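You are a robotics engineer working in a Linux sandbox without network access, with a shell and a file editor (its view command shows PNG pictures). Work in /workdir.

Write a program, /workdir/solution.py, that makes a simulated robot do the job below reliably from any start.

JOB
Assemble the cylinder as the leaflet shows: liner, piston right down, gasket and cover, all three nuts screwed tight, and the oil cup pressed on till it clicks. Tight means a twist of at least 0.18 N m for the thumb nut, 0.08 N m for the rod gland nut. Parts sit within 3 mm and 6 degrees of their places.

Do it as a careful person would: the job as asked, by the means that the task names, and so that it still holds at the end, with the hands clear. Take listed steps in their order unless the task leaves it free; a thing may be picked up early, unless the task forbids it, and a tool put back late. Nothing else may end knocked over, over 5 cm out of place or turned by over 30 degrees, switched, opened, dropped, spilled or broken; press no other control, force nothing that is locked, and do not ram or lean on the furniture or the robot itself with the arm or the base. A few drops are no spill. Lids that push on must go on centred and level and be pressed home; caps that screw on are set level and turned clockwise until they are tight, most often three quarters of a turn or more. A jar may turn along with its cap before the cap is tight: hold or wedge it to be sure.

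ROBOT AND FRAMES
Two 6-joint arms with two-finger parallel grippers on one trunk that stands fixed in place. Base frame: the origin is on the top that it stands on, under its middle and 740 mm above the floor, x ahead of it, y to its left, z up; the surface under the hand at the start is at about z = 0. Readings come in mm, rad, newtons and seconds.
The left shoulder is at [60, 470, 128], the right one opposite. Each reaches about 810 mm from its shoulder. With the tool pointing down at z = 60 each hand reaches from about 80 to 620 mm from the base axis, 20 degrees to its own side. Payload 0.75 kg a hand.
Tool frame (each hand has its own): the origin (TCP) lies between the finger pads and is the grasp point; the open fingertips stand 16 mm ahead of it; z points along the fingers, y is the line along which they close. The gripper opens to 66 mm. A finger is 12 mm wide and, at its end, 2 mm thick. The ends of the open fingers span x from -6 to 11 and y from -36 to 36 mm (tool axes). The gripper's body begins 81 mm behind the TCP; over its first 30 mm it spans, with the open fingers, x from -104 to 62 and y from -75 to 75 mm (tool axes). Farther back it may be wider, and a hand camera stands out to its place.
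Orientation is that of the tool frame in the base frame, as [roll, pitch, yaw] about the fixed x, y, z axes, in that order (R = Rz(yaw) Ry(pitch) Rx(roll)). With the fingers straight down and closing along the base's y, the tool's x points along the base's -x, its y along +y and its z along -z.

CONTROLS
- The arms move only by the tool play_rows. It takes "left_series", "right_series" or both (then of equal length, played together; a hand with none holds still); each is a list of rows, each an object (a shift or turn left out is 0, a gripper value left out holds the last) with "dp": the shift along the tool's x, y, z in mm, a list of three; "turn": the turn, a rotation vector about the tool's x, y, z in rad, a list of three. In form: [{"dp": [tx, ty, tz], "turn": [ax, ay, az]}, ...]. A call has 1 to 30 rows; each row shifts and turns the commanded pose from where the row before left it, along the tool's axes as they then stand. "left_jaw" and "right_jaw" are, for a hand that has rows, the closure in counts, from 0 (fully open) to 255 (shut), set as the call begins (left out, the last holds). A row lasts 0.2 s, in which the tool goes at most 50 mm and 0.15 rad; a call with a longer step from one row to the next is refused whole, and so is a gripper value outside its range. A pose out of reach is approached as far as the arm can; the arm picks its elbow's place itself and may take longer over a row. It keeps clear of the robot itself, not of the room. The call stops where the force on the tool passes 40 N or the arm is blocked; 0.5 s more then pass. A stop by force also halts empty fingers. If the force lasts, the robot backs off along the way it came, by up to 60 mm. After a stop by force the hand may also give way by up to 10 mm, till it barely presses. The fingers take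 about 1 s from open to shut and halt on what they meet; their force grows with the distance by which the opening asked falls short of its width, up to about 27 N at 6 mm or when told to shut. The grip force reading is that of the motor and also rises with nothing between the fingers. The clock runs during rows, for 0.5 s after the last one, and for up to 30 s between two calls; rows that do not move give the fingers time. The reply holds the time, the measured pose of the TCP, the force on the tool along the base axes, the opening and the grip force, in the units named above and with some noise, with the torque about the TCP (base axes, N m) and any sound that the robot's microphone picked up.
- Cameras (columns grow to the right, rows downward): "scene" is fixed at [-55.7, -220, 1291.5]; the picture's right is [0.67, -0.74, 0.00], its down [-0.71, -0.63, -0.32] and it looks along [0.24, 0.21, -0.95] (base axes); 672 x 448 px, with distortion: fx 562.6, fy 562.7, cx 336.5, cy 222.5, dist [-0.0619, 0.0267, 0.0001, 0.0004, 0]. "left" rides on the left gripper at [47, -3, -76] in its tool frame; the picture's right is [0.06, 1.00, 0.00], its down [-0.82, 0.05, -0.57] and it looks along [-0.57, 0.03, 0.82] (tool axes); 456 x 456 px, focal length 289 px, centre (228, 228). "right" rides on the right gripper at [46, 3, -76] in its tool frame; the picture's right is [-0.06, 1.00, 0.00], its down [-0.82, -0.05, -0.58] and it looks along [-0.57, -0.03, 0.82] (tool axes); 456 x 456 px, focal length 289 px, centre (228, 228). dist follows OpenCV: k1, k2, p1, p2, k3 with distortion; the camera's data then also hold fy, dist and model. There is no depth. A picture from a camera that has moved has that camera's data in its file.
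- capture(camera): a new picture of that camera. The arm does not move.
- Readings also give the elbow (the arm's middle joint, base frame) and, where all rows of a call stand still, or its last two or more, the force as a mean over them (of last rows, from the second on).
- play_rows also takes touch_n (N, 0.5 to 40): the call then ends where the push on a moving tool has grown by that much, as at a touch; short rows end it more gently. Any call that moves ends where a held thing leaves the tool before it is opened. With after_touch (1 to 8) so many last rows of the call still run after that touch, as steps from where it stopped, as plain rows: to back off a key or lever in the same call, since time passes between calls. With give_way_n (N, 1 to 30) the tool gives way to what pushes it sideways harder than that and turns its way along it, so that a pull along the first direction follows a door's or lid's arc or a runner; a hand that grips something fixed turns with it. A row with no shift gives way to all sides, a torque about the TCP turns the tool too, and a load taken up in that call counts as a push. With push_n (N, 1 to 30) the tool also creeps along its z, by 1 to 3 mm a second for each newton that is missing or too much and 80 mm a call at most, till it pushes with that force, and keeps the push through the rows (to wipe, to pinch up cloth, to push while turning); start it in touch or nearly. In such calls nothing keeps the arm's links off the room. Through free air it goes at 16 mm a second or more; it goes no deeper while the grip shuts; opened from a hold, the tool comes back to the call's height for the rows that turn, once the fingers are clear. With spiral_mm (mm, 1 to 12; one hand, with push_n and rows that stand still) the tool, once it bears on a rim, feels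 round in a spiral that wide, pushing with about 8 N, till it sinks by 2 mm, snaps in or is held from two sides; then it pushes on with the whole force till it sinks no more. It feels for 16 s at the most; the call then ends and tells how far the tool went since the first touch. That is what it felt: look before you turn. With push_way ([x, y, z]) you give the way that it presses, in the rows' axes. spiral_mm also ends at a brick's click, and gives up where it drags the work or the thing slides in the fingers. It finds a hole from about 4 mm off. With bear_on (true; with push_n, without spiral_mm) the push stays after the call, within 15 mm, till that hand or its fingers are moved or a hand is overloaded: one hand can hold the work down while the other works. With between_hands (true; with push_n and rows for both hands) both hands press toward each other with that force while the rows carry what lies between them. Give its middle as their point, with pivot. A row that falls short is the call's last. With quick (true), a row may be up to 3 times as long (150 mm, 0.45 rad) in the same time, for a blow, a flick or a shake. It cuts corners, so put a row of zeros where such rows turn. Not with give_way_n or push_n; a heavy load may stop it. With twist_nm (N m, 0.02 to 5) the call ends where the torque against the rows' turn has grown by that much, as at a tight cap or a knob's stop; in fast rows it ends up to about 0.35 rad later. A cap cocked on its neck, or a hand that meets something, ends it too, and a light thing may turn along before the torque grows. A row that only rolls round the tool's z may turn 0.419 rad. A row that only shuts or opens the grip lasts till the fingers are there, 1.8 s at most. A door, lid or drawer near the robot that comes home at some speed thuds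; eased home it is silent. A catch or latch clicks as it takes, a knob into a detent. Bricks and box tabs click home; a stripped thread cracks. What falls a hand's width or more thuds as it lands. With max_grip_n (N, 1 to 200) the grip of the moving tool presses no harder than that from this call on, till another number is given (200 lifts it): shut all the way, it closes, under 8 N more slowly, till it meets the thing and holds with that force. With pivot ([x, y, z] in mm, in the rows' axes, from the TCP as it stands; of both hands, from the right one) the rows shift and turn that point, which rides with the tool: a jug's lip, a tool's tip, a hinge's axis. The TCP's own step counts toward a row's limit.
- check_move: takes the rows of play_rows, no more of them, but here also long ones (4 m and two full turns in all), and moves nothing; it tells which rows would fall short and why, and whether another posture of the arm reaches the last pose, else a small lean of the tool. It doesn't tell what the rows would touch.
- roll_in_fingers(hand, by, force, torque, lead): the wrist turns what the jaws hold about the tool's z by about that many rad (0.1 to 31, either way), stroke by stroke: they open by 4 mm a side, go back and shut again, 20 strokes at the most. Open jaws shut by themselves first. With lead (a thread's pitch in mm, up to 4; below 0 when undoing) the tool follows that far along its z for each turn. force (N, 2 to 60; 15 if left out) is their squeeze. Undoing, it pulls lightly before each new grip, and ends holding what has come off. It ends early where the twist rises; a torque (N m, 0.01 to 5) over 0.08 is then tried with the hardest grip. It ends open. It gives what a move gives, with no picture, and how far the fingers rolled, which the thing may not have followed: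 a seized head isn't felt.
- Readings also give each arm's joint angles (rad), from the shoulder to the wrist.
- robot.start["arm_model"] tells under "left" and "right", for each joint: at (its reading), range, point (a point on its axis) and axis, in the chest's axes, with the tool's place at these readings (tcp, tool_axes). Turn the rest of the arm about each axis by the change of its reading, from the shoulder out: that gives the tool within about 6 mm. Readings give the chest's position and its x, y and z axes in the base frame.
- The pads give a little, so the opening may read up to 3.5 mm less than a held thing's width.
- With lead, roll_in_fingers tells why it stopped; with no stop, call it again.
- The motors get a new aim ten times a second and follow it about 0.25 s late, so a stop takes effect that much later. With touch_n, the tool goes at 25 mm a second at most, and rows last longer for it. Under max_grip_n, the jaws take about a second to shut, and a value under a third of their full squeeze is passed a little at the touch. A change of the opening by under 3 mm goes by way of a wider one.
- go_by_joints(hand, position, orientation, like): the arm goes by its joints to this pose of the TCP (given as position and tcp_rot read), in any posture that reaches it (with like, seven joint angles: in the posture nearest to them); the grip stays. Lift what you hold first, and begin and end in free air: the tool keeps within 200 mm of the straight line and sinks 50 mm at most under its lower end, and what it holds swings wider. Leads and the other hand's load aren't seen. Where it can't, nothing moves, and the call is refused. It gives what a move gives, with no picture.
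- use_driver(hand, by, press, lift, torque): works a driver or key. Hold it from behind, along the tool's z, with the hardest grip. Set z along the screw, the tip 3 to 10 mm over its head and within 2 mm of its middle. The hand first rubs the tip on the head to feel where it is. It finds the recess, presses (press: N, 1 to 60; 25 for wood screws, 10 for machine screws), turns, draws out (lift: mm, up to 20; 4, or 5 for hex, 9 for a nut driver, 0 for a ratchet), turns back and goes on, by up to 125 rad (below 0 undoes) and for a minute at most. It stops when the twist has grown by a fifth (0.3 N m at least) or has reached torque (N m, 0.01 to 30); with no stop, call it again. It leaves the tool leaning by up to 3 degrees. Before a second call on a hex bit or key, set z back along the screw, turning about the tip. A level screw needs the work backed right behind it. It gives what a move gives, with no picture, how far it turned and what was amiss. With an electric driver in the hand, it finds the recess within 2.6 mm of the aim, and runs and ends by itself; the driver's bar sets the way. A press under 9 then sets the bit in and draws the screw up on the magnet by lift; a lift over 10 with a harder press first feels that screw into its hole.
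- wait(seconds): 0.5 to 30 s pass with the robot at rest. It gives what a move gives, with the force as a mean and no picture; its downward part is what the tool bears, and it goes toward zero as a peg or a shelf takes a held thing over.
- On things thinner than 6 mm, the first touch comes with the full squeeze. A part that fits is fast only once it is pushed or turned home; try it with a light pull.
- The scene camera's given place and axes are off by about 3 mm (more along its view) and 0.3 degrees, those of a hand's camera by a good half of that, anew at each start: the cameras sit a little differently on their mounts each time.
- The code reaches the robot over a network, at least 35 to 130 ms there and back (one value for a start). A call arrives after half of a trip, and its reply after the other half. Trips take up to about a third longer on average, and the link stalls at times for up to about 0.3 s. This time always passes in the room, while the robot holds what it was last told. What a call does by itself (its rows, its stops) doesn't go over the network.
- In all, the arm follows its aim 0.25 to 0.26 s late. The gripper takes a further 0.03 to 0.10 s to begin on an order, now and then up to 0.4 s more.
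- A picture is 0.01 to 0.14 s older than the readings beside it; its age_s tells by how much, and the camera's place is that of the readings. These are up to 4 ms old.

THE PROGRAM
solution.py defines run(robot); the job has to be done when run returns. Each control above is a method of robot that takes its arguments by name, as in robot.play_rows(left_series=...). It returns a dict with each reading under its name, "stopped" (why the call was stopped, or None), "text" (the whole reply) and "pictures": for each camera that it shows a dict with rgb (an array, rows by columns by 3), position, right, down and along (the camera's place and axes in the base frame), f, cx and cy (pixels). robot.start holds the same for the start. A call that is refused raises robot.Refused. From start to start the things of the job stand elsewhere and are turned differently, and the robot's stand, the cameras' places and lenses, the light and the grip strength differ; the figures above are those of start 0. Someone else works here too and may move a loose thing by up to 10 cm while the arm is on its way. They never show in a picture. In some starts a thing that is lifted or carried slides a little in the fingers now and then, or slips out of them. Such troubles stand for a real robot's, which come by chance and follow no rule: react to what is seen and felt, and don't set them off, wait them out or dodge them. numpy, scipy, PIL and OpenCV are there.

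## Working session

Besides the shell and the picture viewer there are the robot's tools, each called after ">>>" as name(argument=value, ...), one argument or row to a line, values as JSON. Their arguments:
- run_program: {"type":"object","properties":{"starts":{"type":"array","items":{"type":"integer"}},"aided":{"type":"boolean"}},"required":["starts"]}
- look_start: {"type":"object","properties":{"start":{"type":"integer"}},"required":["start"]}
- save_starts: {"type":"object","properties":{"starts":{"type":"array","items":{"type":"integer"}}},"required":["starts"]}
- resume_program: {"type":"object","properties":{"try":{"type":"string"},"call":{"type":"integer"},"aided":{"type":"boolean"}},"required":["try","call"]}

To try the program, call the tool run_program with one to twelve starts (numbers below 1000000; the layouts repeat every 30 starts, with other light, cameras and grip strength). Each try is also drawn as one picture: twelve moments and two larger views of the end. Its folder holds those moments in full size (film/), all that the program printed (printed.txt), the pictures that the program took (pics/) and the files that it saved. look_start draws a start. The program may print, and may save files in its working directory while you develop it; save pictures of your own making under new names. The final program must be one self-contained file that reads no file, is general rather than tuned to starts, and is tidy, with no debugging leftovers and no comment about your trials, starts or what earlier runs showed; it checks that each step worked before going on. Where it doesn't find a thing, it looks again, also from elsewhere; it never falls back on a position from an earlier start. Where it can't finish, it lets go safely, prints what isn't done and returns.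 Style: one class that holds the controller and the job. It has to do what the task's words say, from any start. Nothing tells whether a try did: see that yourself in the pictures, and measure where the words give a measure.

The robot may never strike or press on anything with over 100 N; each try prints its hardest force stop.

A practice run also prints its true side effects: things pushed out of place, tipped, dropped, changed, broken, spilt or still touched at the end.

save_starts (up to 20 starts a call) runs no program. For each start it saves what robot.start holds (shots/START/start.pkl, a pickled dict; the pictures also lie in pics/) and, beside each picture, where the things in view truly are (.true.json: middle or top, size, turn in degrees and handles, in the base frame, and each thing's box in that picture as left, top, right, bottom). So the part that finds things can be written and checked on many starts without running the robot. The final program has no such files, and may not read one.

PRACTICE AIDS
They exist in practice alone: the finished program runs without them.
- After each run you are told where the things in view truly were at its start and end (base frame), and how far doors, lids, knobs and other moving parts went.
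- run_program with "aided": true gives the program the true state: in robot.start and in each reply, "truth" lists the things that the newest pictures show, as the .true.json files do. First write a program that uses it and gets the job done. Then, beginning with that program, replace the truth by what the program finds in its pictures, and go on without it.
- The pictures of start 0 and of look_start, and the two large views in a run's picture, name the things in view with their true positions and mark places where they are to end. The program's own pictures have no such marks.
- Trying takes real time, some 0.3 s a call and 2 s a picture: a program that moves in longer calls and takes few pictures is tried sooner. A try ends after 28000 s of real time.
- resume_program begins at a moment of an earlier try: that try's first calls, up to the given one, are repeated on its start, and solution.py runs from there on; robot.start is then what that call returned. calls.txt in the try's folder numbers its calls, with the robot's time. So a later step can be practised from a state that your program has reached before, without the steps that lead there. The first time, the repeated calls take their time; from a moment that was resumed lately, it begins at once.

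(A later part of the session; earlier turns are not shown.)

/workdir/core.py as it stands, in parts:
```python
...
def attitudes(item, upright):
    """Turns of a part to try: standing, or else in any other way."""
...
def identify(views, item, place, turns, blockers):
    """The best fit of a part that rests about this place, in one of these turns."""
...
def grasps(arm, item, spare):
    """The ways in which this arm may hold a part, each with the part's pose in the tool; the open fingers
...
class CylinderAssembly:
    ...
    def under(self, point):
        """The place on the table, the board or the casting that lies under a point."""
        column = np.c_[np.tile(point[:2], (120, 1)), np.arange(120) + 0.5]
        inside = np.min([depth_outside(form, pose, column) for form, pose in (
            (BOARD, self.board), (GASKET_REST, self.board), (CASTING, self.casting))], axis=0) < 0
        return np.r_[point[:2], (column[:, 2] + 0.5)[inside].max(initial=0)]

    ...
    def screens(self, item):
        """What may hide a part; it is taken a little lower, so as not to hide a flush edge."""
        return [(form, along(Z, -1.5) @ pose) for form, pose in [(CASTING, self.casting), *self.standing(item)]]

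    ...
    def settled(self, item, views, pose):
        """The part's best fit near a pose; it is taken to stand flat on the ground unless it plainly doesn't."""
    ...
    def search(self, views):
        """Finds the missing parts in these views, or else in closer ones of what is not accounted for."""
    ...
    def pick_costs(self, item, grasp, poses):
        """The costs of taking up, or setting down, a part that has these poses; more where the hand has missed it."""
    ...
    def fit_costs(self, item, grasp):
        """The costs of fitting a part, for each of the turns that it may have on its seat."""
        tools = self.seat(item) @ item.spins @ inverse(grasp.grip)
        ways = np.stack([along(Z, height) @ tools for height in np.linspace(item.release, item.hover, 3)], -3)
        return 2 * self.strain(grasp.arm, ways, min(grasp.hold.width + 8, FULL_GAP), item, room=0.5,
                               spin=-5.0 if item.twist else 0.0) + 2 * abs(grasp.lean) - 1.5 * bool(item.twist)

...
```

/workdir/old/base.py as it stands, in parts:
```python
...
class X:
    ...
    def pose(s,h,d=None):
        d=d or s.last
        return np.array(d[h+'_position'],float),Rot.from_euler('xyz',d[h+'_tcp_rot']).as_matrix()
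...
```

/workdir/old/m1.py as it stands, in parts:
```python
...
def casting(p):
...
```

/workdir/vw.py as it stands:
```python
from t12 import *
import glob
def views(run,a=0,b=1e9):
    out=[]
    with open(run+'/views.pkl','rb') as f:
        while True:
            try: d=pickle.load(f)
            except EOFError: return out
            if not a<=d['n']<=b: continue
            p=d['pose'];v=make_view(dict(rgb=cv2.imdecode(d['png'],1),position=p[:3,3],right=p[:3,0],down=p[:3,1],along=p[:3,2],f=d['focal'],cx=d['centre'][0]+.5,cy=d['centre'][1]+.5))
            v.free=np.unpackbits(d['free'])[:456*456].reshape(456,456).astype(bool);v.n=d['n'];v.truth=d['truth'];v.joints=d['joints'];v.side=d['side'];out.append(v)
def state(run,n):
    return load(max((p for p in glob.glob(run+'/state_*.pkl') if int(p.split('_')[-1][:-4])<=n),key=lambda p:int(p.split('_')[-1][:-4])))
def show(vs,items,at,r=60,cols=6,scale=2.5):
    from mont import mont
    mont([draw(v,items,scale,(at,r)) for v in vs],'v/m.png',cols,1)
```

>>> run_program(
  starts=[2,7,9,10,14,16,21,22,23,24,27,28],
  aided=true,
)

```text
start 2: the program ran to its end; ended at 2683 s after 1361 calls; force stops 0; side effects: none; picture: runs/036_start2/film.png
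truly, at the start (base frame, mm): cylinder liner middle [290.0, 155.0, 37.0], turned -88.0 degrees; piston middle [393.0, 154.0, 59.0], turned 49.0 degrees; cover gasket middle [295.0, 265.0, 22.0], turned -90.0 degrees; cylinder cover middle [445.0, 242.0, 22.0], turned -14.0 degrees; thumb nut middle [319.0, -124.0, 22.0], turned 131.0 degrees; thumb nut middle [295.0, -243.0, 22.0], turned 165.0 degrees; rod gland nut middle [492.0, -108.0, 8.0], turned -105.0 degrees; oil cup middle [346.0, -227.0, 25.0], turned 57.0 degrees; cylinder casting middle [335.0, 20.0, 53.0], turned -90.0 degrees; cylinder board middle [350.0, 20.0, 11.0], turned -90.0 degrees; leaflet middle [625.0, 20.0, 133.0], turned -90.0 degrees
truly, at the end (base frame, mm): cylinder liner middle [415.0, 288.0, 37.0], turned -15.0 degrees; piston middle [334.0, 22.0, 73.0], turned 84.0 degrees; cover gasket middle [388.0, 76.0, 18.0], turned -59.0 degrees; cylinder cover middle [208.0, -90.0, 17.0], turned -120.0 degrees; thumb nut middle [416.0, 149.0, 22.0], turned -133.0 degrees; thumb nut middle [295.0, -243.0, 22.0], turned 165.0 degrees; rod gland nut middle [492.0, -108.0, 8.0], turned -105.0 degrees; oil cup middle [416.0, -250.0, 25.0], turned -141.0 degrees; cylinder casting middle [335.0, 20.0, 53.0], turned -90.0 degrees; cylinder board middle [350.0, 20.0, 11.0], turned -90.0 degrees; leaflet middle [626.0, 20.0, 133.0], turned -90.0 degrees
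 gasket ok 66 calls;  cover ok 59 calls;  liner ok 128 calls;  gasket FAILED 174 calls;  cover ok 63 calls;  piston fell into place 256 calls;  thumb nut ok 212 calls;  gasket FAILED 16 calls;  cover ok 62 calls;  oil cup ok 102 calls

start 7: the program ran to its end; ended at 1996 s after 1102 calls; force stops 0; side effects: none; picture: runs/036_start7/film.png
truly, at the start (base frame, mm): cylinder liner middle [158.0, 222.0, 37.0], turned 137.0 degrees; piston middle [288.0, 162.0, 59.0], turned 38.0 degrees; cover gasket middle [145.0, 315.0, 22.0], turned -90.0 degrees; cylinder cover middle [272.0, 335.0, 22.0], turned 63.0 degrees; thumb nut middle [191.0, -77.0, 22.0], turned -115.0 degrees; thumb nut middle [210.0, -206.0, 22.0], turned 157.0 degrees; rod gland nut middle [318.0, -44.0, 13.0], turned 153.0 degrees; oil cup middle [255.0, -161.0, 25.0], turned 6.0 degrees; leaflet middle [458.0, 94.0, 133.0], turned -89.0 degrees
truly, at the end (base frame, mm): cylinder liner middle [194.0, 180.0, 37.0], turned 141.0 degrees; piston middle [264.0, 339.0, 59.0], turned -83.0 degrees; cover gasket middle [136.0, -133.0, 10.0], turned -89.0 degrees; cylinder cover middle [35.0, 199.0, 13.0], turned -90.0 degrees; thumb nut middle [196.0, -48.0, 22.0], turned -88.0 degrees; thumb nut middle [210.0, -206.0, 22.0], turned 157.0 degrees; rod gland nut middle [318.0, -44.0, 13.0], turned 153.0 degrees; oil cup middle [258.0, -156.0, 25.0], turned -18.0 degrees; cylinder casting middle [185.0, 70.0, 53.0], turned -90.0 degrees; cylinder board middle [200.0, 70.0, 11.0], turned -90.0 degrees; leaflet middle [459.0, 94.0, 133.0], turned -89.0 degrees
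 gasket ok 63 calls;  cover ok 61 calls;  liner ok 59 calls;  gasket ok 88 calls;  cover ok 58 calls;  piston ok 154 calls;  thumb nut ok 66 calls;  gasket ok 116 calls;  cover ok 68 calls;  oil cup ok 62 calls

start 9: the program ran to its end; ended at 2730 s after 1121 calls; force stops 0; side effects: cy nut0 was dropped, not set down; cy liner was dropped, not set down; cy cover was dropped, not set down; picture: runs/036_start9/film.png
truly, at the start (base frame, mm): cylinder liner middle [190.0, 105.0, 37.0], turned -88.0 degrees; piston middle [392.0, 84.0, 50.0], turned -125.0 degrees; cover gasket middle [195.0, 215.0, 22.0], turned -90.0 degrees; cylinder cover middle [344.0, 295.0, 21.0], turned 57.0 degrees; thumb nut middle [190.0, -165.0, 22.0], turned -90.0 degrees; thumb nut middle [225.0, -227.0, 22.0], turned 152.0 degrees; rod gland nut middle [394.0, -17.0, 8.0], turned -143.0 degrees; oil cup middle [317.0, -256.0, 25.0], turned 101.0 degrees; cylinder casting middle [235.0, -30.0, 53.0], turned -90.0 degrees; cylinder board middle [250.0, -30.0, 11.0], turned -90.0 degrees; leaflet middle [525.0, -15.0, 133.0], turned -90.0 degrees
truly, at the end (base frame, mm): cylinder liner middle [86.0, -230.0, 19.0], turned 60.0 degrees; piston middle [326.0, 26.0, 59.0], turned -138.0 degrees; cover gasket middle [233.0, 5.0, 68.0], turned 10.0 degrees; cylinder cover middle [315.0, 169.0, 22.0], turned 89.0 degrees; thumb nut middle [209.0, -105.0, 22.0], turned -63.0 degrees; thumb nut middle [225.0, -227.0, 22.0], turned 152.0 degrees; rod gland nut middle [394.0, -17.0, 8.0], turned -143.0 degrees; oil cup middle [310.0, -206.0, 25.0], turned 87.0 degrees; cylinder casting middle [235.0, -30.0, 53.0], turned -90.0 degrees; cylinder board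 middle [250.0, -30.0, 11.0], turned -90.0 degrees; leaflet middle [525.0, -15.0, 133.0], turned -90.0 degrees
 gasket ok 61 calls;  cover ok 80 calls;  liner ok 108 calls;  gasket FAILED 287 calls;  cover ok 65 calls;  piston ok 65 calls;  thumb nut ok 63 calls;  gasket FAILED 16 calls;  cover ok 62 calls;  oil cup ok 60 calls

start 10: the program ran to its end; ended at 1989 s after 975 calls; force stops 0; side effects: cy nut0 was dropped, not set down; cy piston was dropped, not set down; cy cover was dropped, not set down; picture: runs/036_start10/film.png
truly, at the start (base frame, mm): cylinder liner middle [140.0, 155.0, 37.0], turned -88.0 degrees; piston middle [255.0, 159.0, 59.0], turned 41.0 degrees; cover gasket middle [145.0, 265.0, 22.0], turned -90.0 degrees; cylinder cover middle [327.0, 312.0, 19.0], turned 11.0 degrees; thumb nut middle [171.0, -98.0, 22.0], turned -108.0 degrees; thumb nut middle [151.0, -212.0, 22.0], turned 76.0 degrees; rod gland nut middle [321.0, -105.0, 12.0], turned -38.0 degrees; oil cup middle [344.0, -168.0, 17.0], turned 143.0 degrees; leaflet middle [460.0, -58.0, 133.0], turned -93.0 degrees; cylinder casting middle [185.0, 20.0, 53.0], turned -90.0 degrees; cylinder board middle [200.0, 20.0, 11.0], turned -90.0 degrees
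truly, at the end (base frame, mm): cylinder liner middle [36.0, 150.0, 28.0], turned -83.0 degrees; piston middle [201.0, 103.0, 59.0], turned 161.0 degrees; cover gasket middle [208.0, 174.0, 10.0], turned -97.0 degrees; thumb nut middle [171.0, -96.0, 22.0], turned -112.0 degrees; thumb nut middle [151.0, -212.0, 22.0], turned 76.0 degrees; rod gland nut middle [321.0, -105.0, 12.0], turned -38.0 degrees; oil cup middle [169.0, 0.0, 95.0], turned 131.0 degrees; cylinder casting middle [185.0, 20.0, 53.0], turned -90.0 degrees; cylinder board middle [200.0, 20.0, 11.0], turned -90.0 degrees; leaflet middle [460.0, -58.0, 133.0], turned -93.0 degrees
 gasket FAILED 82 calls;  cover ok 62 calls;  liner ok 96 calls;  gasket FAILED 16 calls;  cover ok 60 calls;  piston ok 117 calls;  thumb nut ok 61 calls;  gasket FAILED 16 calls;  cover ok 59 calls;  oil cup ok 168 calls

start 14: the program ran to its end; ended at 2055 s after 1038 calls; force stops 0; side effects: none; picture: runs/036_start14/film.png
truly, at the start (base frame, mm): cylinder liner middle [149.0, 165.0, 37.0], turned 177.0 degrees; piston middle [267.0, 207.0, 59.0], turned -144.0 degrees; cover gasket middle [145.0, 315.0, 22.0], turned -90.0 degrees; cylinder cover middle [248.0, 383.0, 22.0], turned -42.0 degrees; thumb nut middle [130.0, -51.0, 22.0], turned 31.0 degrees; thumb nut middle [168.0, -112.0, 22.0], turned -70.0 degrees; rod gland nut middle [297.0, -80.0, 17.0], turned 79.0 degrees; oil cup middle [200.0, -157.0, 25.0], turned 169.0 degrees; leaflet middle [455.0, 115.0, 133.0], turned -96.0 degrees; cylinder casting middle [185.0, 70.0, 53.0], turned -90.0 degrees; cylinder board middle [200.0, 70.0, 11.0], turned -90.0 degrees
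truly, at the end (base frame, mm): cylinder liner middle [264.0, 341.0, 37.0], turned -33.0 degrees; piston middle [250.0, 159.0, 59.0], turned -156.0 degrees; cover gasket middle [141.0, 256.0, 10.0], turned -174.0 degrees; cylinder cover middle [34.0, 200.0, 13.0], turned -120.0 degrees; thumb nut middle [135.0, -36.0, 22.0], turned 40.0 degrees; thumb nut middle [168.0, -112.0, 22.0], turned -70.0 degrees; rod gland nut middle [297.0, -80.0, 17.0], turned 79.0 degrees; oil cup middle [199.0, -156.0, 25.0], turned 179.0 degrees; cylinder casting middle [185.0, 70.0, 53.0], turned -90.0 degrees; cylinder board middle [200.0, 70.0, 11.0], turned -90.0 degrees; leaflet middle [455.0, 115.0, 133.0], turned -96.0 degrees
 gasket ok 104 calls;  cover ok 60 calls;  liner ok 60 calls;  gasket ok 70 calls;  cover ok 62 calls;  piston ok 61 calls;  thumb nut ok 62 calls;  gasket FAILED 150 calls;  cover ok 97 calls;  oil cup ok 62 calls

start 16: the program ran to its end; ended at 2535 s after 1322 calls; force stops 0; side effects: cy cover was dropped, not set down; cy piston was dropped, not set down; picture: runs/036_start16/film.png
truly, at the start (base frame, mm): cylinder liner middle [213.0, 121.0, 37.0], turned 47.0 degrees; piston middle [312.0, 128.0, 59.0], turned 74.0 degrees; cover gasket middle [195.0, 265.0, 22.0], turned -90.0 degrees; cylinder cover middle [287.0, 326.0, 22.0], turned -82.0 degrees; thumb nut middle [212.0, -86.0, 22.0], turned -76.0 degrees; thumb nut middle [231.0, -158.0, 22.0], turned 49.0 degrees; rod gland nut middle [325.0, -115.0, 17.0], turned 130.0 degrees; oil cup middle [381.0, -155.0, 9.0], turned -95.0 degrees; leaflet middle [505.0, 32.0, 133.0], turned -93.0 degrees; cylinder casting middle [235.0, 20.0, 53.0], turned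 -90.0 degrees; cylinder board middle [250.0, 20.0, 11.0], turned -90.0 degrees
truly, at the end (base frame, mm): cylinder liner middle [216.0, 113.0, 37.0], turned 46.0 degrees; piston middle [314.0, -250.0, 59.0], turned -95.0 degrees; cover gasket middle [314.0, 189.0, 10.0], turned -90.0 degrees; cylinder cover middle [100.0, 129.0, 13.0], turned 90.0 degrees; thumb nut middle [85.0, -179.0, 13.0], turned -83.0 degrees; thumb nut middle [231.0, -158.0, 22.0], turned 49.0 degrees; rod gland nut middle [325.0, -115.0, 17.0], turned 130.0 degrees; oil cup middle [184.0, -250.0, 25.0], turned 172.0 degrees; cylinder casting middle [235.0, 20.0, 53.0], turned -90.0 degrees; cylinder board middle [250.0, 20.0, 11.0], turned -90.0 degrees; leaflet middle [505.0, 32.0, 133.0], turned -93.0 degrees
 gasket ok 61 calls;  cover ok 62 calls;  liner ok 62 calls;  gasket ok 109 calls;  cover ok 132 calls;  piston ok 164 calls;  thumb nut ok 102 calls;  gasket ok 72 calls;  cover ok 58 calls;  oil cup ok 186 calls

start 21: the program ran to its end; ended at 2283 s after 956 calls; force stops 0; side effects: none; picture: runs/036_start21/film.png
truly, at the start (base frame, mm): cylinder liner middle [225.0, 148.0, 37.0], turned -121.0 degrees; piston middle [416.0, 91.0, 38.0], turned -109.0 degrees; cover gasket middle [195.0, 265.0, 22.0], turned -90.0 degrees; cylinder cover middle [382.0, 302.0, 19.0], turned 40.0 degrees; thumb nut middle [237.0, -115.0, 22.0], turned 38.0 degrees; thumb nut middle [263.0, -200.0, 22.0], turned 36.0 degrees; rod gland nut middle [330.0, -97.0, 17.0], turned 51.0 degrees; oil cup middle [388.0, -46.0, 16.0], turned -3.0 degrees; cylinder casting middle [235.0, 20.0, 53.0], turned -90.0 degrees; cylinder board middle [250.0, 20.0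, 11.0], turned -90.0 degrees; leaflet middle [525.0, 20.0, 133.0], turned -90.0 degrees
truly, at the end (base frame, mm): cylinder liner middle [413.0, 10.0, 19.0], turned 180.0 degrees; piston middle [184.0, 149.0, 59.0], turned -126.0 degrees; cover gasket middle [274.0, 23.0, 45.0], turned -72.0 degrees; cylinder cover middle [315.0, 289.0, 22.0], turned -60.0 degrees; thumb nut middle [294.0, 117.0, 22.0], turned 69.0 degrees; thumb nut middle [263.0, -200.0, 22.0], turned 36.0 degrees; rod gland nut middle [330.0, -97.0, 17.0], turned 51.0 degrees; oil cup middle [371.0, -24.0, 10.0], turned -151.0 degrees; cylinder casting middle [235.0, 20.0, 53.0], turned -90.0 degrees; cylinder board middle [250.0, 20.0, 11.0], turned -90.0 degrees; leaflet middle [525.0, 20.0, 133.0], turned -90.0 degrees
 gasket ok 63 calls;  cover ok 58 calls;  liner FAILED 76 calls;  gasket FAILED 121 calls;  cover ok 60 calls;  piston ok 99 calls;  thumb nut ok 99 calls;  gasket FAILED 16 calls;  cover ok 63 calls;  oil cup FAILED 79 calls

start 22: the program ran to its end; ended at 2155 s after 1123 calls; force stops 0; side effects: none; picture: runs/036_start22/film.png
truly, at the start (base frame, mm): cylinder liner middle [190.0, 105.0, 37.0], turned -88.0 degrees; piston middle [410.0, 114.0, 41.0], turned 141.0 degrees; cover gasket middle [195.0, 215.0, 22.0], turned -90.0 degrees; cylinder cover middle [295.0, 215.0, 22.0], turned -92.0 degrees; thumb nut middle [206.0, -168.0, 22.0], turned -63.0 degrees; thumb nut middle [241.0, -243.0, 22.0], turned -152.0 degrees; rod gland nut middle [356.0, -136.0, 17.0], turned 44.0 degrees; oil cup middle [300.0, -233.0, 25.0], turned 44.0 degrees; cylinder casting middle [235.0, -30.0, 53.0], turned -90.0 degrees; cylinder board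 middle [250.0, -30.0, 11.0], turned -90.0 degrees; leaflet middle [511.0, -2.0, 133.0], turned -91.0 degrees
truly, at the end (base frame, mm): cylinder liner middle [86.0, -230.0, 28.0], turned -7.0 degrees; piston middle [145.0, 11.0, 59.0], turned 160.0 degrees; cover gasket middle [195.0, 53.0, 16.0], turned -166.0 degrees; cylinder cover middle [315.0, 169.0, 22.0], turned -90.0 degrees; thumb nut middle [249.0, -159.0, 22.0], turned -78.0 degrees; thumb nut middle [241.0, -243.0, 22.0], turned -152.0 degrees; rod gland nut middle [356.0, -136.0, 17.0], turned 44.0 degrees; oil cup middle [290.0, -171.0, 25.0], turned 30.0 degrees; cylinder casting middle [236.0, -31.0, 53.0], turned -90.0 degrees; cylinder board middle [250.0, -30.0, 11.0], turned -90.0 degrees; leaflet middle [511.0, -2.0, 133.0], turned -91.0 degrees
 gasket ok 107 calls;  cover ok 61 calls;  liner ok 60 calls;  gasket ok 76 calls;  cover ok 63 calls;  piston ok 105 calls;  thumb nut ok 97 calls;  gasket ok 96 calls;  cover ok 62 calls;  oil cup ok 61 calls

start 23: the program ran to its end; ended at 2680 s after 1229 calls; force stops 0; side effects: cy nut0 was dropped, not set down; cy liner was dropped, not set down; cy cover was dropped, not set down; picture: runs/036_start23/film.png
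truly, at the start (base frame, mm): cylinder liner middle [204.0, 56.0, 37.0], turned 179.0 degrees; piston middle [341.0, 48.0, 50.0], turned 6.0 degrees; cover gasket middle [145.0, 165.0, 22.0], turned -90.0 degrees; cylinder cover middle [322.0, 184.0, 19.0], turned -79.0 degrees; thumb nut middle [202.0, -193.0, 22.0], turned 39.0 degrees; thumb nut middle [200.0, -365.0, 22.0], turned -102.0 degrees; rod gland nut middle [269.0, -242.0, 17.0], turned 148.0 degrees; oil cup middle [334.0, -286.0, 9.0], turned 83.0 degrees; cylinder casting middle [185.0, -80.0, 53.0], turned -90.0 degrees; leaflet middle [475.0, -80.0, 133.0], turned -90.0 degrees; cylinder board middle [200.0, -80.0, 11.0], turned -90.0 degrees
truly, at the end (base frame, mm): cylinder liner middle [201.0, 19.0, 37.0], turned 176.0 degrees; piston middle [242.0, 154.0, 19.0], turned 152.0 degrees; cover gasket middle [117.0, -54.0, 34.0], turned -106.0 degrees; cylinder cover middle [289.0, 50.0, 22.0], turned -85.0 degrees; thumb nut middle [35.0, -208.0, 13.0], turned -123.0 degrees; rod gland nut middle [269.0, -242.0, 17.0], turned 148.0 degrees; oil cup middle [136.0, -209.0, 25.0], turned 1.0 degrees; cylinder casting middle [185.0, -80.0, 53.0], turned -90.0 degrees; cylinder board middle [200.0, -80.0, 11.0], turned -90.0 degrees; leaflet middle [475.0, -80.0, 133.0], turned -90.0 degrees
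 gasket ok 63 calls;  cover ok 59 calls;  liner ok 179 calls;  gasket ok 57 calls;  cover FAILED 53 calls;  piston FAILED 224 calls;  thumb nut ok 105 calls;  gasket FAILED 61 calls;  cover FAILED 16 calls;  oil cup ok 190 calls

start 24: the program ran to its end; ended at 2342 s after 1214 calls; force stops 0; side effects: none; picture: runs/036_start24/film.png
truly, at the start (base frame, mm): cylinder liner middle [138.0, 174.0, 37.0], turned -109.0 degrees; piston middle [303.0, 209.0, 59.0], turned -112.0 degrees; cover gasket middle [145.0, 315.0, 22.0], turned -90.0 degrees; cylinder cover middle [245.0, 370.0, 22.0], turned 168.0 degrees; thumb nut middle [179.0, -74.0, 22.0], turned 47.0 degrees; thumb nut middle [203.0, -150.0, 22.0], turned -58.0 degrees; rod gland nut middle [323.0, -61.0, 12.0], turned 172.0 degrees; oil cup middle [344.0, -146.0, 17.0], turned -15.0 degrees; leaflet middle [457.0, 58.0, 133.0], turned -91.0 degrees; cylinder casting middle [185.0, 70.0, 53.0], turned -90.0 degrees; cylinder board middle [200.0, 70.0, 11.0], turned -90.0 degrees
truly, at the end (base frame, mm): cylinder liner middle [138.0, 174.0, 37.0], turned -109.0 degrees; piston middle [269.0, 337.0, 84.0], turned 88.0 degrees; cover gasket middle [186.0, 68.0, 97.0], turned -90.0 degrees; cylinder cover middle [265.0, 339.0, 22.0], turned -120.0 degrees; thumb nut middle [187.0, -54.0, 22.0], turned 77.0 degrees; thumb nut middle [203.0, -150.0, 22.0], turned -58.0 degrees; rod gland nut middle [323.0, -61.0, 12.0], turned 172.0 degrees; oil cup middle [66.0, -122.0, 10.0], turned 160.0 degrees; cylinder casting middle [185.0, 70.0, 53.0], turned -90.0 degrees; cylinder board middle [200.0, 70.0, 11.0], turned -90.0 degrees; leaflet middle [458.0, 58.0, 133.0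], turned -91.0 degrees
 gasket ok 73 calls;  cover FAILED 177 calls;  liner FAILED 52 calls;  gasket ok 56 calls;  cover FAILED 52 calls;  piston ok 197 calls;  thumb nut ok 89 calls;  gasket ok 52 calls;  cover FAILED 16 calls;  oil cup FAILED 256 calls

start 27: the program ran to its end; ended at 2982 s after 1370 calls; force stops 0; side effects: cy nut0 was dropped, not set down; cy cover was dropped, not set down; picture: runs/036_start27/film.png
truly, at the start (base frame, mm): cylinder liner middle [213.0, 184.0, 37.0], turned -9.0 degrees; piston middle [334.0, 200.0, 59.0], turned 121.0 degrees; cover gasket middle [195.0, 315.0, 22.0], turned -90.0 degrees; cylinder cover middle [333.0, 293.0, 22.0], turned -124.0 degrees; thumb nut middle [235.0, -26.0, 22.0], turned 169.0 degrees; thumb nut middle [201.0, -169.0, 22.0], turned -78.0 degrees; rod gland nut middle [328.0, -93.0, 17.0], turned 179.0 degrees; oil cup middle [295.0, -221.0, 25.0], turned -131.0 degrees; leaflet middle [505.0, 119.0, 133.0], turned -92.0 degrees; cylinder casting middle [235.0, 70.0, 53.0], turned -90.0 degrees; cylinder board middle [250.0, 70.0, 11.0], turned -90.0 degrees
truly, at the end (base frame, mm): cylinder liner middle [211.0, 187.0, 37.0], turned -7.0 degrees; cover gasket middle [96.0, 289.0, 1.0], turned 60.0 degrees; cylinder cover middle [315.0, 339.0, 22.0], turned -60.0 degrees; thumb nut middle [84.0, -127.0, 13.0], turned -60.0 degrees; thumb nut middle [201.0, -169.0, 22.0], turned -78.0 degrees; rod gland nut middle [328.0, -93.0, 17.0], turned 179.0 degrees; oil cup middle [185.0, -60.0, 25.0], turned 69.0 degrees; cylinder casting middle [235.0, 70.0, 53.0], turned -90.0 degrees; cylinder board middle [250.0, 70.0, 11.0], turned -90.0 degrees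; leaflet middle [505.0, 119.0, 133.0], turned -92.0 degrees
 gasket ok 65 calls;  cover ok 65 calls;  liner ok 61 calls;  gasket ok 66 calls;  cover ok 110 calls;  piston ok 62 calls;  thumb nut FAILED 199 calls;  gasket ok 214 calls;  cover ok 61 calls;  oil cup ok 172 calls

start 28: the program ran to its end; ended at 2122 s after 910 calls; force stops 0; side effects: none; picture: runs/036_start28/film.png
truly, at the start (base frame, mm): cylinder liner middle [205.0, 205.0, 37.0], turned 152.0 degrees; piston middle [413.0, 152.0, 36.0], turned -107.0 degrees; cover gasket middle [195.0, 315.0, 22.0], turned -90.0 degrees; cylinder cover middle [378.0, 296.0, 18.0], turned 82.0 degrees; thumb nut middle [220.0, -41.0, 22.0], turned -178.0 degrees; thumb nut middle [180.0, -179.0, 22.0], turned -19.0 degrees; rod gland nut middle [359.0, -106.0, 17.0], turned -30.0 degrees; oil cup middle [241.0, -199.0, 25.0], turned 95.0 degrees; cylinder casting middle [235.0, 70.0, 53.0], turned -90.0 degrees; cylinder board middle [250.0, 70.0, 11.0], turned -90.0 degrees; leaflet middle [525.0, 70.0, 133.0], turned -90.0 degrees
truly, at the end (base frame, mm): cylinder liner middle [235.0, 70.0, 51.0], turned 143.0 degrees; piston middle [199.0, 166.0, 59.0], turned -97.0 degrees; cover gasket middle [236.0, 240.0, 10.0], turned -50.0 degrees; cylinder cover middle [320.0, 236.0, 22.0], turned 107.0 degrees; thumb nut middle [228.0, -19.0, 22.0], turned -145.0 degrees; thumb nut middle [180.0, -179.0, 22.0], turned -19.0 degrees; rod gland nut middle [359.0, -106.0, 17.0], turned -30.0 degrees; oil cup middle [256.0, -114.0, 25.0], turned 124.0 degrees; cylinder casting middle [235.0, 70.0, 53.0], turned -90.0 degrees; cylinder board middle [250.0, 70.0, 11.0], turned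 -90.0 degrees; leaflet middle [525.0, 70.0, 133.0], turned -90.0 degrees
 gasket FAILED 232 calls;  cover ok 62 calls;  liner fell into place 33 calls;  gasket FAILED 16 calls;  cover ok 60 calls;  piston ok 97 calls;  thumb nut ok 58 calls;  gasket FAILED 16 calls;  cover ok 60 calls;  oil cup ok 62 calls
```

```bash
cd /workdir; cat > fl2.py <<'EOF'
import sys,re
for s in sys.argv[2:]:
    L=open(f'runs/{sys.argv[1]}_start{s}/log.txt').read().splitlines();blocks=[];cur=[]
    for l in L:
        cur.append(l)
        if 'RESULT' in l: blocks.append(cur);cur=[]
    for b in blocks:
        if 'FAILED' in b[-1] and 'FAILED 16 ' not in b[-1]:
            k=max([i for i,l in enumerate(b) if 'DROP' in l] or [0]);o=[]
            for l in b[k:]:
                if re.search(r'truly|plan|Setback|STOPPED|RIG|Error',l) and 'dropped' not in l and 'left the tool' not in l:
                    l=re.sub(' +',' ',l.replace('array','').replace('np.float64','').replace('.0,',',').replace('. ',' '))
                    l=re.sub(r'^(#\d+) \d+',r'\1',l).replace('Setback: ','! ')
                    if 'truly' in l: l=re.sub(r'truly \[.*?(\(\[[^(]*\))\] found',r'\1 f',l)
                    o.append(l[:105])
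            print(f'== {s}',b[-1].split('RESULT')[1],'' if k else '(no drop)');print('\n'.join(o[:7]))
EOF
python3 fl2.py 036 2 9 10 14 21 23 24 27 28
```

```text
== 2  gasket FAILED 174 calls (no drop)
#364 plan gasket left 1 15 tilt 13 (([185.19, 151.22, 0 ]), (0.0)) 5s
! the gasket is not in the fingers.
#403 ([384, 78, 18.0], 14, -69.0) f (([385., 80., 19.]), 14)
#403 plan gasket left 1 15 tilt 14 (([185.19, 151.22, 0 ]), (0.0)) 5s
! the gasket is not in the fingers.
#451 ([384, 77, 18.0], 14, -68.0) f (([385., 80., 18.]), 14)
#451 plan gasket left 1 15 tilt 14 (([185.19, 151.22, 0 ]), (0.0)) 6s
== 9  gasket FAILED 287 calls 
#488 ([233, 5, 68.0], 92, 10.0) f None
! the gasket is not to be found.
#576 ([233, 5, 68.0], 92, 10.0) f None
! the gasket is not to be found.
#664 ([233, 5, 68.0], 92, 10.0) f None
! the gasket is not to be found.
== 10  gasket FAILED 82 calls 
#107 ([169, 165, 35.0], 69, -80.0) f (([168., 165., 36.]), 69)
! no hand can get at the gasket.
#123 ([169, 165, 35.0], 69, -80.0) f (([167., 165., 37.]), 69)
! no hand can get at the gasket.
#139 ([169, 165, 35.0], 69, -80.0) f (([167., 165., 37.]), 69)
! no hand can get at the gasket.
== 14  gasket FAILED 150 calls (no drop)
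#680 ([135, -36, 22.0], 0, 40.0) f (([131., -30., 22.]), 0)
#680 plan gasket left 1 0 tilt 0 None 1s
! the gasket is not in the fingers.
#722 ([163, 251, 10.0], 0, -139.0) f (([159., 258., 10.]), 0)
#722 plan gasket left 1 -15 tilt 0 None 1s
! the gasket is not in the fingers.
#761 ([162, 256, 10.0], 0, -133.0) f (([158., 263., 10.]), 0)
== 21  liner FAILED 76 calls 
#284 ([413, 9, 19.0], 90, 180.0) f (([440., -88., 28.]), 60)
! no hand can get at the liner.
#301 ([413, 9, 19.0], 90, 180.0) f (([406., 5., 19.]), 90)
! no hand can get at the liner.
#317 ([413, 9, 19.0], 90, 180.0) f (([406., 5., 19.]), 90)
! no hand can get at the liner.
== 21  gasket FAILED 121 calls (no drop)
#321 plan gasket left 1 15 tilt 25 None 1s
! the gasket is not where it was.
#406 ([274, 23, 45.0], 68, -70.0) f (([266., 20., 46.]), 68)
! no hand can get at the gasket.
#422 ([274, 23, 45.0], 68, -70.0) f (([266., 20., 46.]), 68)
! no hand can get at the gasket.
#438 ([274, 23, 45.0], 68, -70.0) f (([266., 20., 46.]), 68)
== 21  oil cup FAILED 79 calls 
#920 ([371, -24, 10.0], 88, -151.0) f (([364., -28., 10.]), 88)
! no hand can get at the oil cup.
#936 ([371, -24, 10.0], 88, -151.0) f (([364., -28., 10.]), 88)
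! no hand can get at the oil cup.
#952 ([371, -24, 10.0], 88, -151.0) f (([364., -28., 10.]), 88)
! no hand can get at the oil cup.
== 23  cover FAILED 53 calls (no drop)
! no hand can get at the cover.
#549 ([289, 50, 22.0], 0, -85.0) f (([290., 53., 21.]), 0)
! no hand can get at the cover.
#565 ([289, 50, 22.0], 0, -85.0) f (([290., 53., 21.]), 0)
! no hand can get at the cover.
#581 ([289, 50, 22.0], 0, -85.0) f (([290., 53., 21.]), 0)
! no hand can get at the cover.
== 23  piston FAILED 224 calls 
#624 ([335, -35, 14.0], 91, 46.0) f (([336., -32., 13.]), 93)
#624 plan piston right 45 -60 tilt 93 (([ 134.52, -207.08, 9 ]), (0.0)) 27s
! no clear way for the arm.
#705 ([242, 152, 19.0], 98, 151.0) f (([242., 155., 19.]), 97)
#705 plan piston right 45 -60 tilt 97 (([ 134.52, -207.08, 9 ]), (0.0)) 26s
! no clear way for the arm.
#762 ([248, 152, 19.0], 98, 151.0) f (([248., 155., 19.]), 98)
== 23  gasket FAILED 61 calls (no drop)
#938 plan gasket right 1 0 tilt 0 None 1s
! the gasket is not where it was.
#963 ([117, -55, 34.0], 60, -106.0) f (([117., -52., 34.]), 61)
! no hand can get at the gasket.
#979 ([117, -55, 34.0], 60, -106.0) f (([117., -52., 34.]), 61)
! no hand can get at the gasket.
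#995 ([117, -55, 34.0], 60, -106.0) f (([117., -52., 34.]), 61)
== 24  cover FAILED 177 calls 
#206 ([230, 145, 32.0], 16, -113.0) f (([231., 145., 32.]), 16)
#206 plan cover left 14.5 0 tilt 16 None 22s
! askew.
#255 plan cover left 14.5 0 tilt 0 None 5s
! askew.
#298 plan cover left 14.5 0 tilt 0 None 5s
! askew.
== 24  liner FAILED 52 calls (no drop)
! no hand can get at the liner.
#361 ([138, 174, 37.0], 0, -109.0) f (([139., 174., 37.]), 0)
! no hand can get at the liner.
#377 ([138, 174, 37.0], 0, -109.0) f (([139., 174., 37.]), 0)
! no hand can get at the liner.
#393 ([138, 174, 37.0], 0, -109.0) f (([139., 174., 37.]), 0)
! no hand can get at the liner.
== 24  cover FAILED 52 calls (no drop)
! no hand can get at the cover.
#493 ([265, 339, 22.0], 0, -120.0) f (([267., 339., 21.]), 0)
! no hand can get at the cover.
#509 ([265, 339, 22.0], 0, -120.0) f (([267., 339., 21.]), 0)
! no hand can get at the cover.
#525 ([265, 339, 22.0], 0, -120.0) f (([267., 339., 21.]), 0)
! no hand can get at the cover.
== 24  oil cup FAILED 256 calls 
#1094 ([126, -84, 19.0], 88, 143.0) f (([126., -85., 19.]), 89)
#1094 plan oil cup right 21 -45 tilt 89 (([ 135.58, -130.22, 9 ]), (0.0)) 12s
#1130 ([122, -79, 19.0], 88, 159.0) f (([123., -80., 19.]), 89)
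#1130 plan oil cup right 21 90 tilt 89 (([ 27.74, -213.52, 9.96]), (89.99999999999999)) 12s
#1178 ([37, -200, 10.0], 88, 151.0) f (([ 38., -200., 10.]), 88)
#1178 plan oil cup left 21 -45 tilt 88 (([ 35.99, 199.91, 0 ]), (0.0)) 12s
! no clear way for the arm.
== 27  thumb nut FAILED 199 calls 
#666 ([219, -25, 21.0], 67, 148.0) f (([219., -28., 22.]), 68)
#666 plan thumb nut left 17 -45 tilt 68 (([ 85.99, 197.23, 0 ]), (0.0)) 24s
! no clear way for the arm.
! no clear way for the arm.
! no clear way for the arm.
! no clear way for the arm.
#719 plan thumb nut left 17 -45 tilt 69 (([ 85.99, 197.23, 0 ]), (0.0)) 26s
== 28  gasket FAILED 232 calls 
#115 ([232, 234, 29.0], 43, -61.0) f (([233., 241., 29.]), 44)
#115 plan gasket left 1 0 tilt 44 (([ 85.95, 206.28, 0 ]), (0.0)) 12s
! the gasket is not in the fingers.
#214 ([229, 237, 26.0], 35, -55.0) f None
! the gasket is not to be found.
#289 ([229, 237, 26.0], 35, -55.0) f None
! the gasket is not to be found.
```

```bash
cd /workdir && cat > t29.py <<'EOF'
from vw import *
def setup(s,a,b,name,c):
    run=f'runs/036_start{s}';j=state(run,a);vs=views(run,a,b)
    it=min([p for p in j.parts if p.name==name],key=lambda p:0 if p.pose is None else np.linalg.norm(p.pose[:3,3]-c))
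    it.pose=None;f=identify(vs,it,j.under(np.array(c,float)),attitudes(it,False),j.screens(it))
    it.pose=j.settled(it,vs,f.pose);return j,it,vs
if __name__=='__main__':
  for s,a,b,name,c in ((10,108,123,'gasket',(168,165,36)),(21,286,301,'liner',(406,5,19)),(21,407,422,'gasket',(266,20,46)),(21,921,936,'oil cup',(364,-28,10)),(23,550,565,'cover',(290,53,21)),(23,964,979,'gasket',(117,-52,34)),(24,362,377,'liner',(139,174,37))):
    j,it,vs=setup(s,a,b,name,c)
    for spare in (22,9):
        options=[g for arm in j.arms for g in grasps(arm,it,spare)]
        taking=np.array([j.pick_costs(it,g,it.pose@it.spins).min() for g in options]);fitting=np.array([j.fit_costs(it,g).min() if g.fits else np.inf for g in options])
        print(s,name,spare,'take',np.isfinite(taking).sum(),'fit',np.isfinite(fitting).sum(),end='; ')
    print([(p.name,p.pose[:3,3].round().tolist()) for p in j.parts if p is not it and p.pose is not None and np.linalg.norm(p.pose[:2,3]-j.casting[:2,3])<60])
EOF
OMP_NUM_THREADS=1 python3 t29.py; sed -n '/^#680/,/^#725/p' runs/036_start14/log.txt | cut -c1-200 | head -24
```

```text
10 gasket 22 take 0 fit 20; 10 gasket 9 take 0 fit 20; []
21 liner 22 take 0 fit 14; 21 liner 9 take 0 fit 14; [('gasket', [233.0, 40.0, 91.0])]
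21 gasket 22 take 0 fit 20; 21 gasket 9 take 0 fit 20; []
21 oil cup 22 take 0 fit 6; 21 oil cup 9 take 0 fit 6; []
23 cover 22 take 63 fit 0; 23 cover 9 take 75 fit 0; [('gasket', [184.0, -65.0, 97.0])]
23 gasket 22 take 0 fit 18; 23 gasket 9 take 0 fit 18; []
24 liner 22 take 18 fit 0; 24 liner 9 take 19 fit 0; [('gasket', [187.0, 69.0, 89.0])]
#680 1313   examine thumb nut [0.02 -0.03 0.00 | 0.00 0.00 0.00] vs truth [ 0.2 -1.1 -0.5] T0/0 d80
#680 1313   locate 11s 2 1 [('thumb nut', (array([131., -30.,   9.]), 0))]
#680 1313   truly [([138.0, -37.0, 49.0], 1, 51.0), ([168.0, -112.0, 22.0], 0, -70.0), ([135.0, -36.0, 22.0], 0, 40.0)] found (array([131., -30.,  22.]), 0)
#680 1313 === part 2
#680 1313 plan gasket left 1 0 tilt 0 None 1s
#684 1329   sight True ['0.89/127'] g0.77/334 [0.41 -0.11 -0.21 | 0.00 0.00 -0.03] vs truth [ 0.   1.  -0.4] T0/0 d81
#691 1336   approach 16 True 6 steps [0.35 0.17 0.60 | -0.10 0.22 -0.23] F [ 1.  -1.9  4.5]
#693 1337   sight True ['0.88/121'] g0.75/141 [-0.15 -0.03 0.60 | 0.00 -0.00 -0.10] vs truth [-0.1  1.   0.2] T0/0 d82
#699 1343   approach 0 True 6 steps [-0.20 -0.01 0.18 | 0.02 -0.06 -0.00] F [ 0.7 -1.   5.3]
#704 1347   sink to -10.0: 5 steps [-0.37 -0.58 -4.71 | -0.04 0.19 -0.45] F [ 0.2 -1.  10.7] ['4', '4', '3', '5', '11']
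#705 1348   shut 54.7
#706 1350 STOPPED stopped in row 4 (left hand): the held thing left the tool; the commanded pose is now the measured one
Setback: the gasket is not in the fingers.
#706 1350 recover
#710 1356 === part 2
#710 1356 find again gasket [172.21 271.61  20.25]
#716 1366   on seat 0.60/95 2 [-0.37 0.41 -0.71 | -0.27 -0.08 0.10] vs truth [  23.  -181.1   69.4] T0/0 d83
#722 1405   examine gasket [-0.15 0.18 0.39 | -0.69 -0.34 -0.17] vs truth [ 0.4  0.3 -0. ] T0/0 d84
#722 1405   locate 42s 2 1 [('gasket', (array([159., 258.,   9.]), 0))]
#722 1405   truly [([163.0, 251.0, 10.0], 0, -139.0)] found (array([159., 258.,  10.]), 0)
#722 1405 plan gasket left 1 -15 tilt 0 None 1s
#725 1425   sight True ['0.89/126'] g0.72/23 [-0.25 0.26 -0.23 | 0.00 0.00 0.03] vs truth [ 0.2  0.6 -0.2] T0/0 d85
```

```bash
cd /workdir && cat > gs.py <<'EOF'
import glob,re
for d in sorted(glob.glob('runs/03[56]_start*')):
    L=open(d+'/log.txt').read().splitlines()
    for i,l in enumerate(L):
        if 'sink to -10' in l:
            plan=next(x for x in L[i::-1] if ' plan ' in x)
            sg=next(x for x in L[i::-1] if ' sight ' in x)
            m=re.search(r'steps \[(.*?)\|',l);shut=L[i+1].split('shut')[-1] if 'shut' in L[i+1] else '25?'
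            lost=any('not in the fingers' in x for x in L[i+1:i+5])
            print(d[5:],l.split()[0],' '.join(plan.split()[4:9]),'sunk',m[1].split()[2],'F',l.split('] [')[-1].replace("'",'').replace(',','')[:-1],'gap',shut,'LOST' if lost else '', 'zerr',sg.split('vs truth')[-1].split(']')[0].split()[-1])
EOF
python3 gs.py
```

```text
035_start0 #104 left 1 15 tilt 17 sunk -2.42 F 4 2 4 8 7 11 gap  9.9 LOST zerr 0.4
035_start0 #146 left 1 15 tilt 7 sunk -9.30 F 4 2 4 2 3 3 gap  54.8  zerr 0.5
035_start11 #717 left 1 -15 tilt 0 sunk -1.91 F 2 2 5 6 9 gap  54.4  zerr -1.
035_start13 #879 left 1 15 tilt 18 sunk -1.13 F 3 3 8 11 gap  9.1 LOST zerr 0.1
035_start13 #916 left 1 15 tilt 17 sunk -1.15 F 5 12 gap  8.8 LOST zerr -0.3
035_start13 #956 left 1 15 tilt 1 sunk -2.42 F 2 3 5 13 gap 25? LOST zerr 0.2
035_start5 #998 left 1 0 tilt 6 sunk -8.79 F 4 1 4 5 4 10 gap  54.5  zerr 0.6
035_start8 #185 left 1 15 tilt 14 sunk -2.31 F 4 4 7 9 gap  14.7 LOST zerr -0.5
035_start8 #225 left 1 15 tilt 0 sunk -2.58 F 4 3 6 7 10 gap  54.7  zerr 0.2
036_start14 #102 left 1 0 tilt 18 sunk -2.95 F 3 6 8 14 gap  54.8 LOST zerr 0.5
036_start14 #141 left 1 0 tilt 18 sunk -3.02 F 3 2 6 11 gap  54.9  zerr 0.6
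036_start14 #355 left 1 0 tilt 17 sunk -2.67 F 4 4 5 11 gap  54.9  zerr 0.3
036_start14 #400 left 1 0 tilt 0 sunk -4.69 F 4 4 4 3 6 13 gap  55.0  zerr 0.
036_start14 #704 left 1 0 tilt 0 sunk -4.71 F 4 4 3 5 11 gap  54.7 LOST zerr 0.2
036_start14 #743 left 1 -15 tilt 0 sunk -2.82 F 3 3 3 10 gap  54.3 LOST zerr -0.
036_start14 #784 left 1 0 tilt 0 sunk -4.33 F 3 4 5 5 10 gap  10.7 LOST zerr 0.
036_start14 #824 left 1 0 tilt 0 sunk -4.41 F 4 4 4 2 8 gap  11.0 LOST zerr -0.
036_start16 #369 left 1 0 tilt 16 sunk -2.84 F 3 4 5 6 9 gap  10.9 LOST zerr 0.6
036_start16 #412 left 1 0 tilt 9 sunk -10.09 F 3 4 3 2 3 4 gap  54.5  zerr 0.4
036_start16 #950 left 1 0 tilt 9 sunk -9.47 F 3 2 3 3 3 5 gap  54.5  zerr 0.4
036_start2 #102 left 1 0 tilt 10 sunk -5.10 F 3 4 3 2 3 8 gap  54.7  zerr -0.2
036_start2 #386 left 1 15 tilt 13 sunk -2.17 F 2 6 8 7 10 gap  0.0 LOST zerr 0.6
036_start2 #434 left 1 15 tilt 14 sunk -1.74 F 5 6 6 7 7 8 gap  0.0 LOST zerr 0.3
036_start2 #483 left 1 15 tilt 14 sunk -1.63 F 8 1 4 5 6 10 gap  0.2 LOST zerr 0.4
036_start2 #533 left 1 15 tilt 15 sunk -1.69 F 4 6 6 6 8 8 gap  0.0 LOST zerr 0.5
036_start22 #117 left 1 0 tilt 16 sunk -4.45 F 2 3 4 4 7 11 gap  10.5 LOST zerr 0.9
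036_start22 #158 left 1 0 tilt 10 sunk -9.42 F 3 4 0 2 2 3 gap  54.4  zerr 0.5
036_start22 #392 left 1 0 tilt 11 sunk -10.23 F 4 4 4 4 4 3 gap  54.6  zerr 0.2
036_start22 #438 left 1 0 tilt 9 sunk -9.40 F 4 1 1 2 2 2 gap  54.5  zerr 0.3
036_start22 #863 left 1 0 tilt 0 sunk -6.11 F 3 3 4 3 8 10 gap  54.4  zerr 0.3
036_start22 #911 left 1 0 tilt 12 sunk -3.18 F 3 1 4 6 5 8 gap  54.0  zerr -0.2
036_start24 #123 left 1 15 tilt 32 sunk -9.93 F 5 2 3 4 2 4 gap  54.7  zerr 0.5
036_start27 #109 left 1 0 tilt 17 sunk -2.14 F 4 4 5 13 gap  54.6  zerr 0.7
036_start27 #342 left 1 0 tilt 18 sunk -2.05 F 4 8 12 gap  54.5  zerr 0.5
036_start27 #384 left 1 0 tilt 13 sunk -2.76 F 4 5 8 gap  53.9  zerr 0.4
036_start27 #871 left 1 0 tilt 15 sunk -2.55 F 4 4 6 11 gap  0.2 LOST zerr 0.5
036_start27 #920 left 1 15 tilt 16 sunk -1.81 F 4 7 11 gap  54.6  zerr 0.1
036_start28 #140 left 1 0 tilt 44 sunk -9.66 F 4 3 4 4 4 5 gap  0.1 LOST zerr 0.2
036_start7 #355 left 1 0 tilt 1 sunk -4.17 F 4 4 4 7 13 gap  54.3  zerr 0.2
036_start7 #399 left 1 0 tilt 0 sunk -3.87 F 4 3 4 8 14 gap  54.5  zerr -0.1
036_start7 #800 left 1 0 tilt 0 sunk -3.84 F 3 4 3 9 14 gap  54.5  zerr -0.2
036_start7 #842 left 1 15 tilt 0 sunk -2.81 F 4 6 15 gap  10.6  zerr 0.1
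036_start7 #890 left 1 15 tilt 0 sunk -2.35 F 2 1 6 9 gap  54.7  zerr -0.6
```

```bash
cd /workdir && sed -n '/^#761/,/^#830/p' runs/036_start14/log.txt | cut -c1-170 | grep -v "locate\|on seat\|=== \|recover\|examine" | sed -n 1,30p; grep -n "^70[3-7]\|^78[3-7]" runs/036_start14/calls.txt | cut -c1-200; grep -c "left the tool" runs/036_start14/log.txt;  sed -n '/^#842/,/^#850/p' runs/036_start7/log.txt | cut -c1-170|head -5
```

```text
#761 1502   truly [([162.0, 256.0, 10.0], 0, -133.0)] found (array([158., 263.,  10.]), 0)
#761 1502 plan gasket left 1 0 tilt 0 (array([ 30.44, 276.61,   0.  ]), np.float64(0.0)) 3s
#765 1532   sight True ['0.90/126'] g0.85/22 [-0.05 -0.10 -0.45 | 0.00 -0.00 -0.04] vs truth [ 0.2 -0.1 -0.4] T0/0 d89
#771 1538   approach 16 True 5 steps [-1.10 -0.30 0.71 | 0.02 0.13 -0.41] F [-0.8 -0.9  2.7]
#773 1539   sight True ['0.89/97'] g0.00/0 [-0.26 0.24 0.50 | 0.00 -0.00 0.04] vs truth [-0.1  0.2  0. ] T0/0 d90
#779 1544   approach 0 True 6 steps [-0.33 0.49 -0.64 | 0.10 0.12 -0.09] F [0.3 0.6 4. ]
#784 1548   sink to -10.0: 5 steps [0.52 0.44 -4.33 | 0.40 0.02 0.08] F [ 0.1  2.1 10.2] ['3', '4', '5', '5', '10']
#785 1550   shut 10.7
#786 1551 STOPPED stopped in row 6 (left hand): the held thing left the tool; the commanded pose is now the measured one
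Setback: the gasket is not in the fingers.
#790 1558 find again gasket [156.41 263.91  28.37]
#802 1611   truly [([148.0, 254.0, 10.0], 0, -160.0)] found (array([144., 261.,  10.]), 0)
#802 1611 plan gasket left 1 0 tilt 0 (array([ 30.44, 276.61,   0.  ]), np.float64(0.0)) 3s
#805 1634   sight True ['0.90/126'] g0.69/44 [0.26 -0.17 -0.30 | 0.00 -0.00 -0.15] vs truth [ 0.3 -0.  -0.3] T0/0 d93
#812 1641   approach 16 True 6 steps [0.19 -0.18 0.00 | 0.04 -0.02 0.04] F [ 0.6 -0.8  3.5]
#814 1642   sight True ['0.89/97'] g0.87/11 [-0.36 0.15 0.27 | 0.00 -0.00 0.18] vs truth [-0.   0.1 -0. ] T0/0 d94
#819 1647   approach 0 True 5 steps [-0.28 0.15 0.97 | 0.04 -0.03 -0.01] F [ 0.8 -1.4  3.9]
#824 1651   sink to -10.0: 5 steps [-0.75 0.34 -4.41 | 0.39 0.22 -0.06] F [-1.3  0.4  8.2] ['4', '4', '4', '2', '8']
#825 1652   shut 11.0
#826 1654 STOPPED stopped in row 6 (left hand): the held thing left the tool; the commanded pose is now the measured one
Setback: the gasket is not in the fingers.
#830 1660 RESULT gasket FAILED 150 calls
703:703 1345.8 s play_rows
704:704 1346.6 s play_rows
705:705 1348.3 s play_rows
706:706 1349.7 s play_rows
707:707 1351.3 s play_rows
783:783 1547.3 s play_rows
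784:784 1548.1 s play_rows
785:785 1549.5 s play_rows
786:786 1551.1 s play_rows
787:787 1552.7 s play_rows
9
#842 1601   sink to -10.0: 3 steps [-0.28 1.69 -2.81 | 0.48 0.09 0.15] F [-1.8  9.4 15.1] ['4', '6', '15']
#843 1602   shut 10.6
#847 1613   grip 0.83/76 g0.84/8 [-0.09 0.15 0.81 | -0.72 -0.18 -3.89] gap 10.6 vs truth [-1.  -0.9 -0.5] T0/0 d99
#854 1620   approach 6 True 7 steps [0.20 0.34 0.05 | 0.10 0.06 -0.08] F [ 0.1 -5.3  3.1]
#862 1626   sink to -2.5: 8 steps [0.83 -0.85 -0.46 | -1.12 0.02 0.12] F [ 1.  -5.1  8.8] ['3', '7', '5', '5', '7', '9']
```

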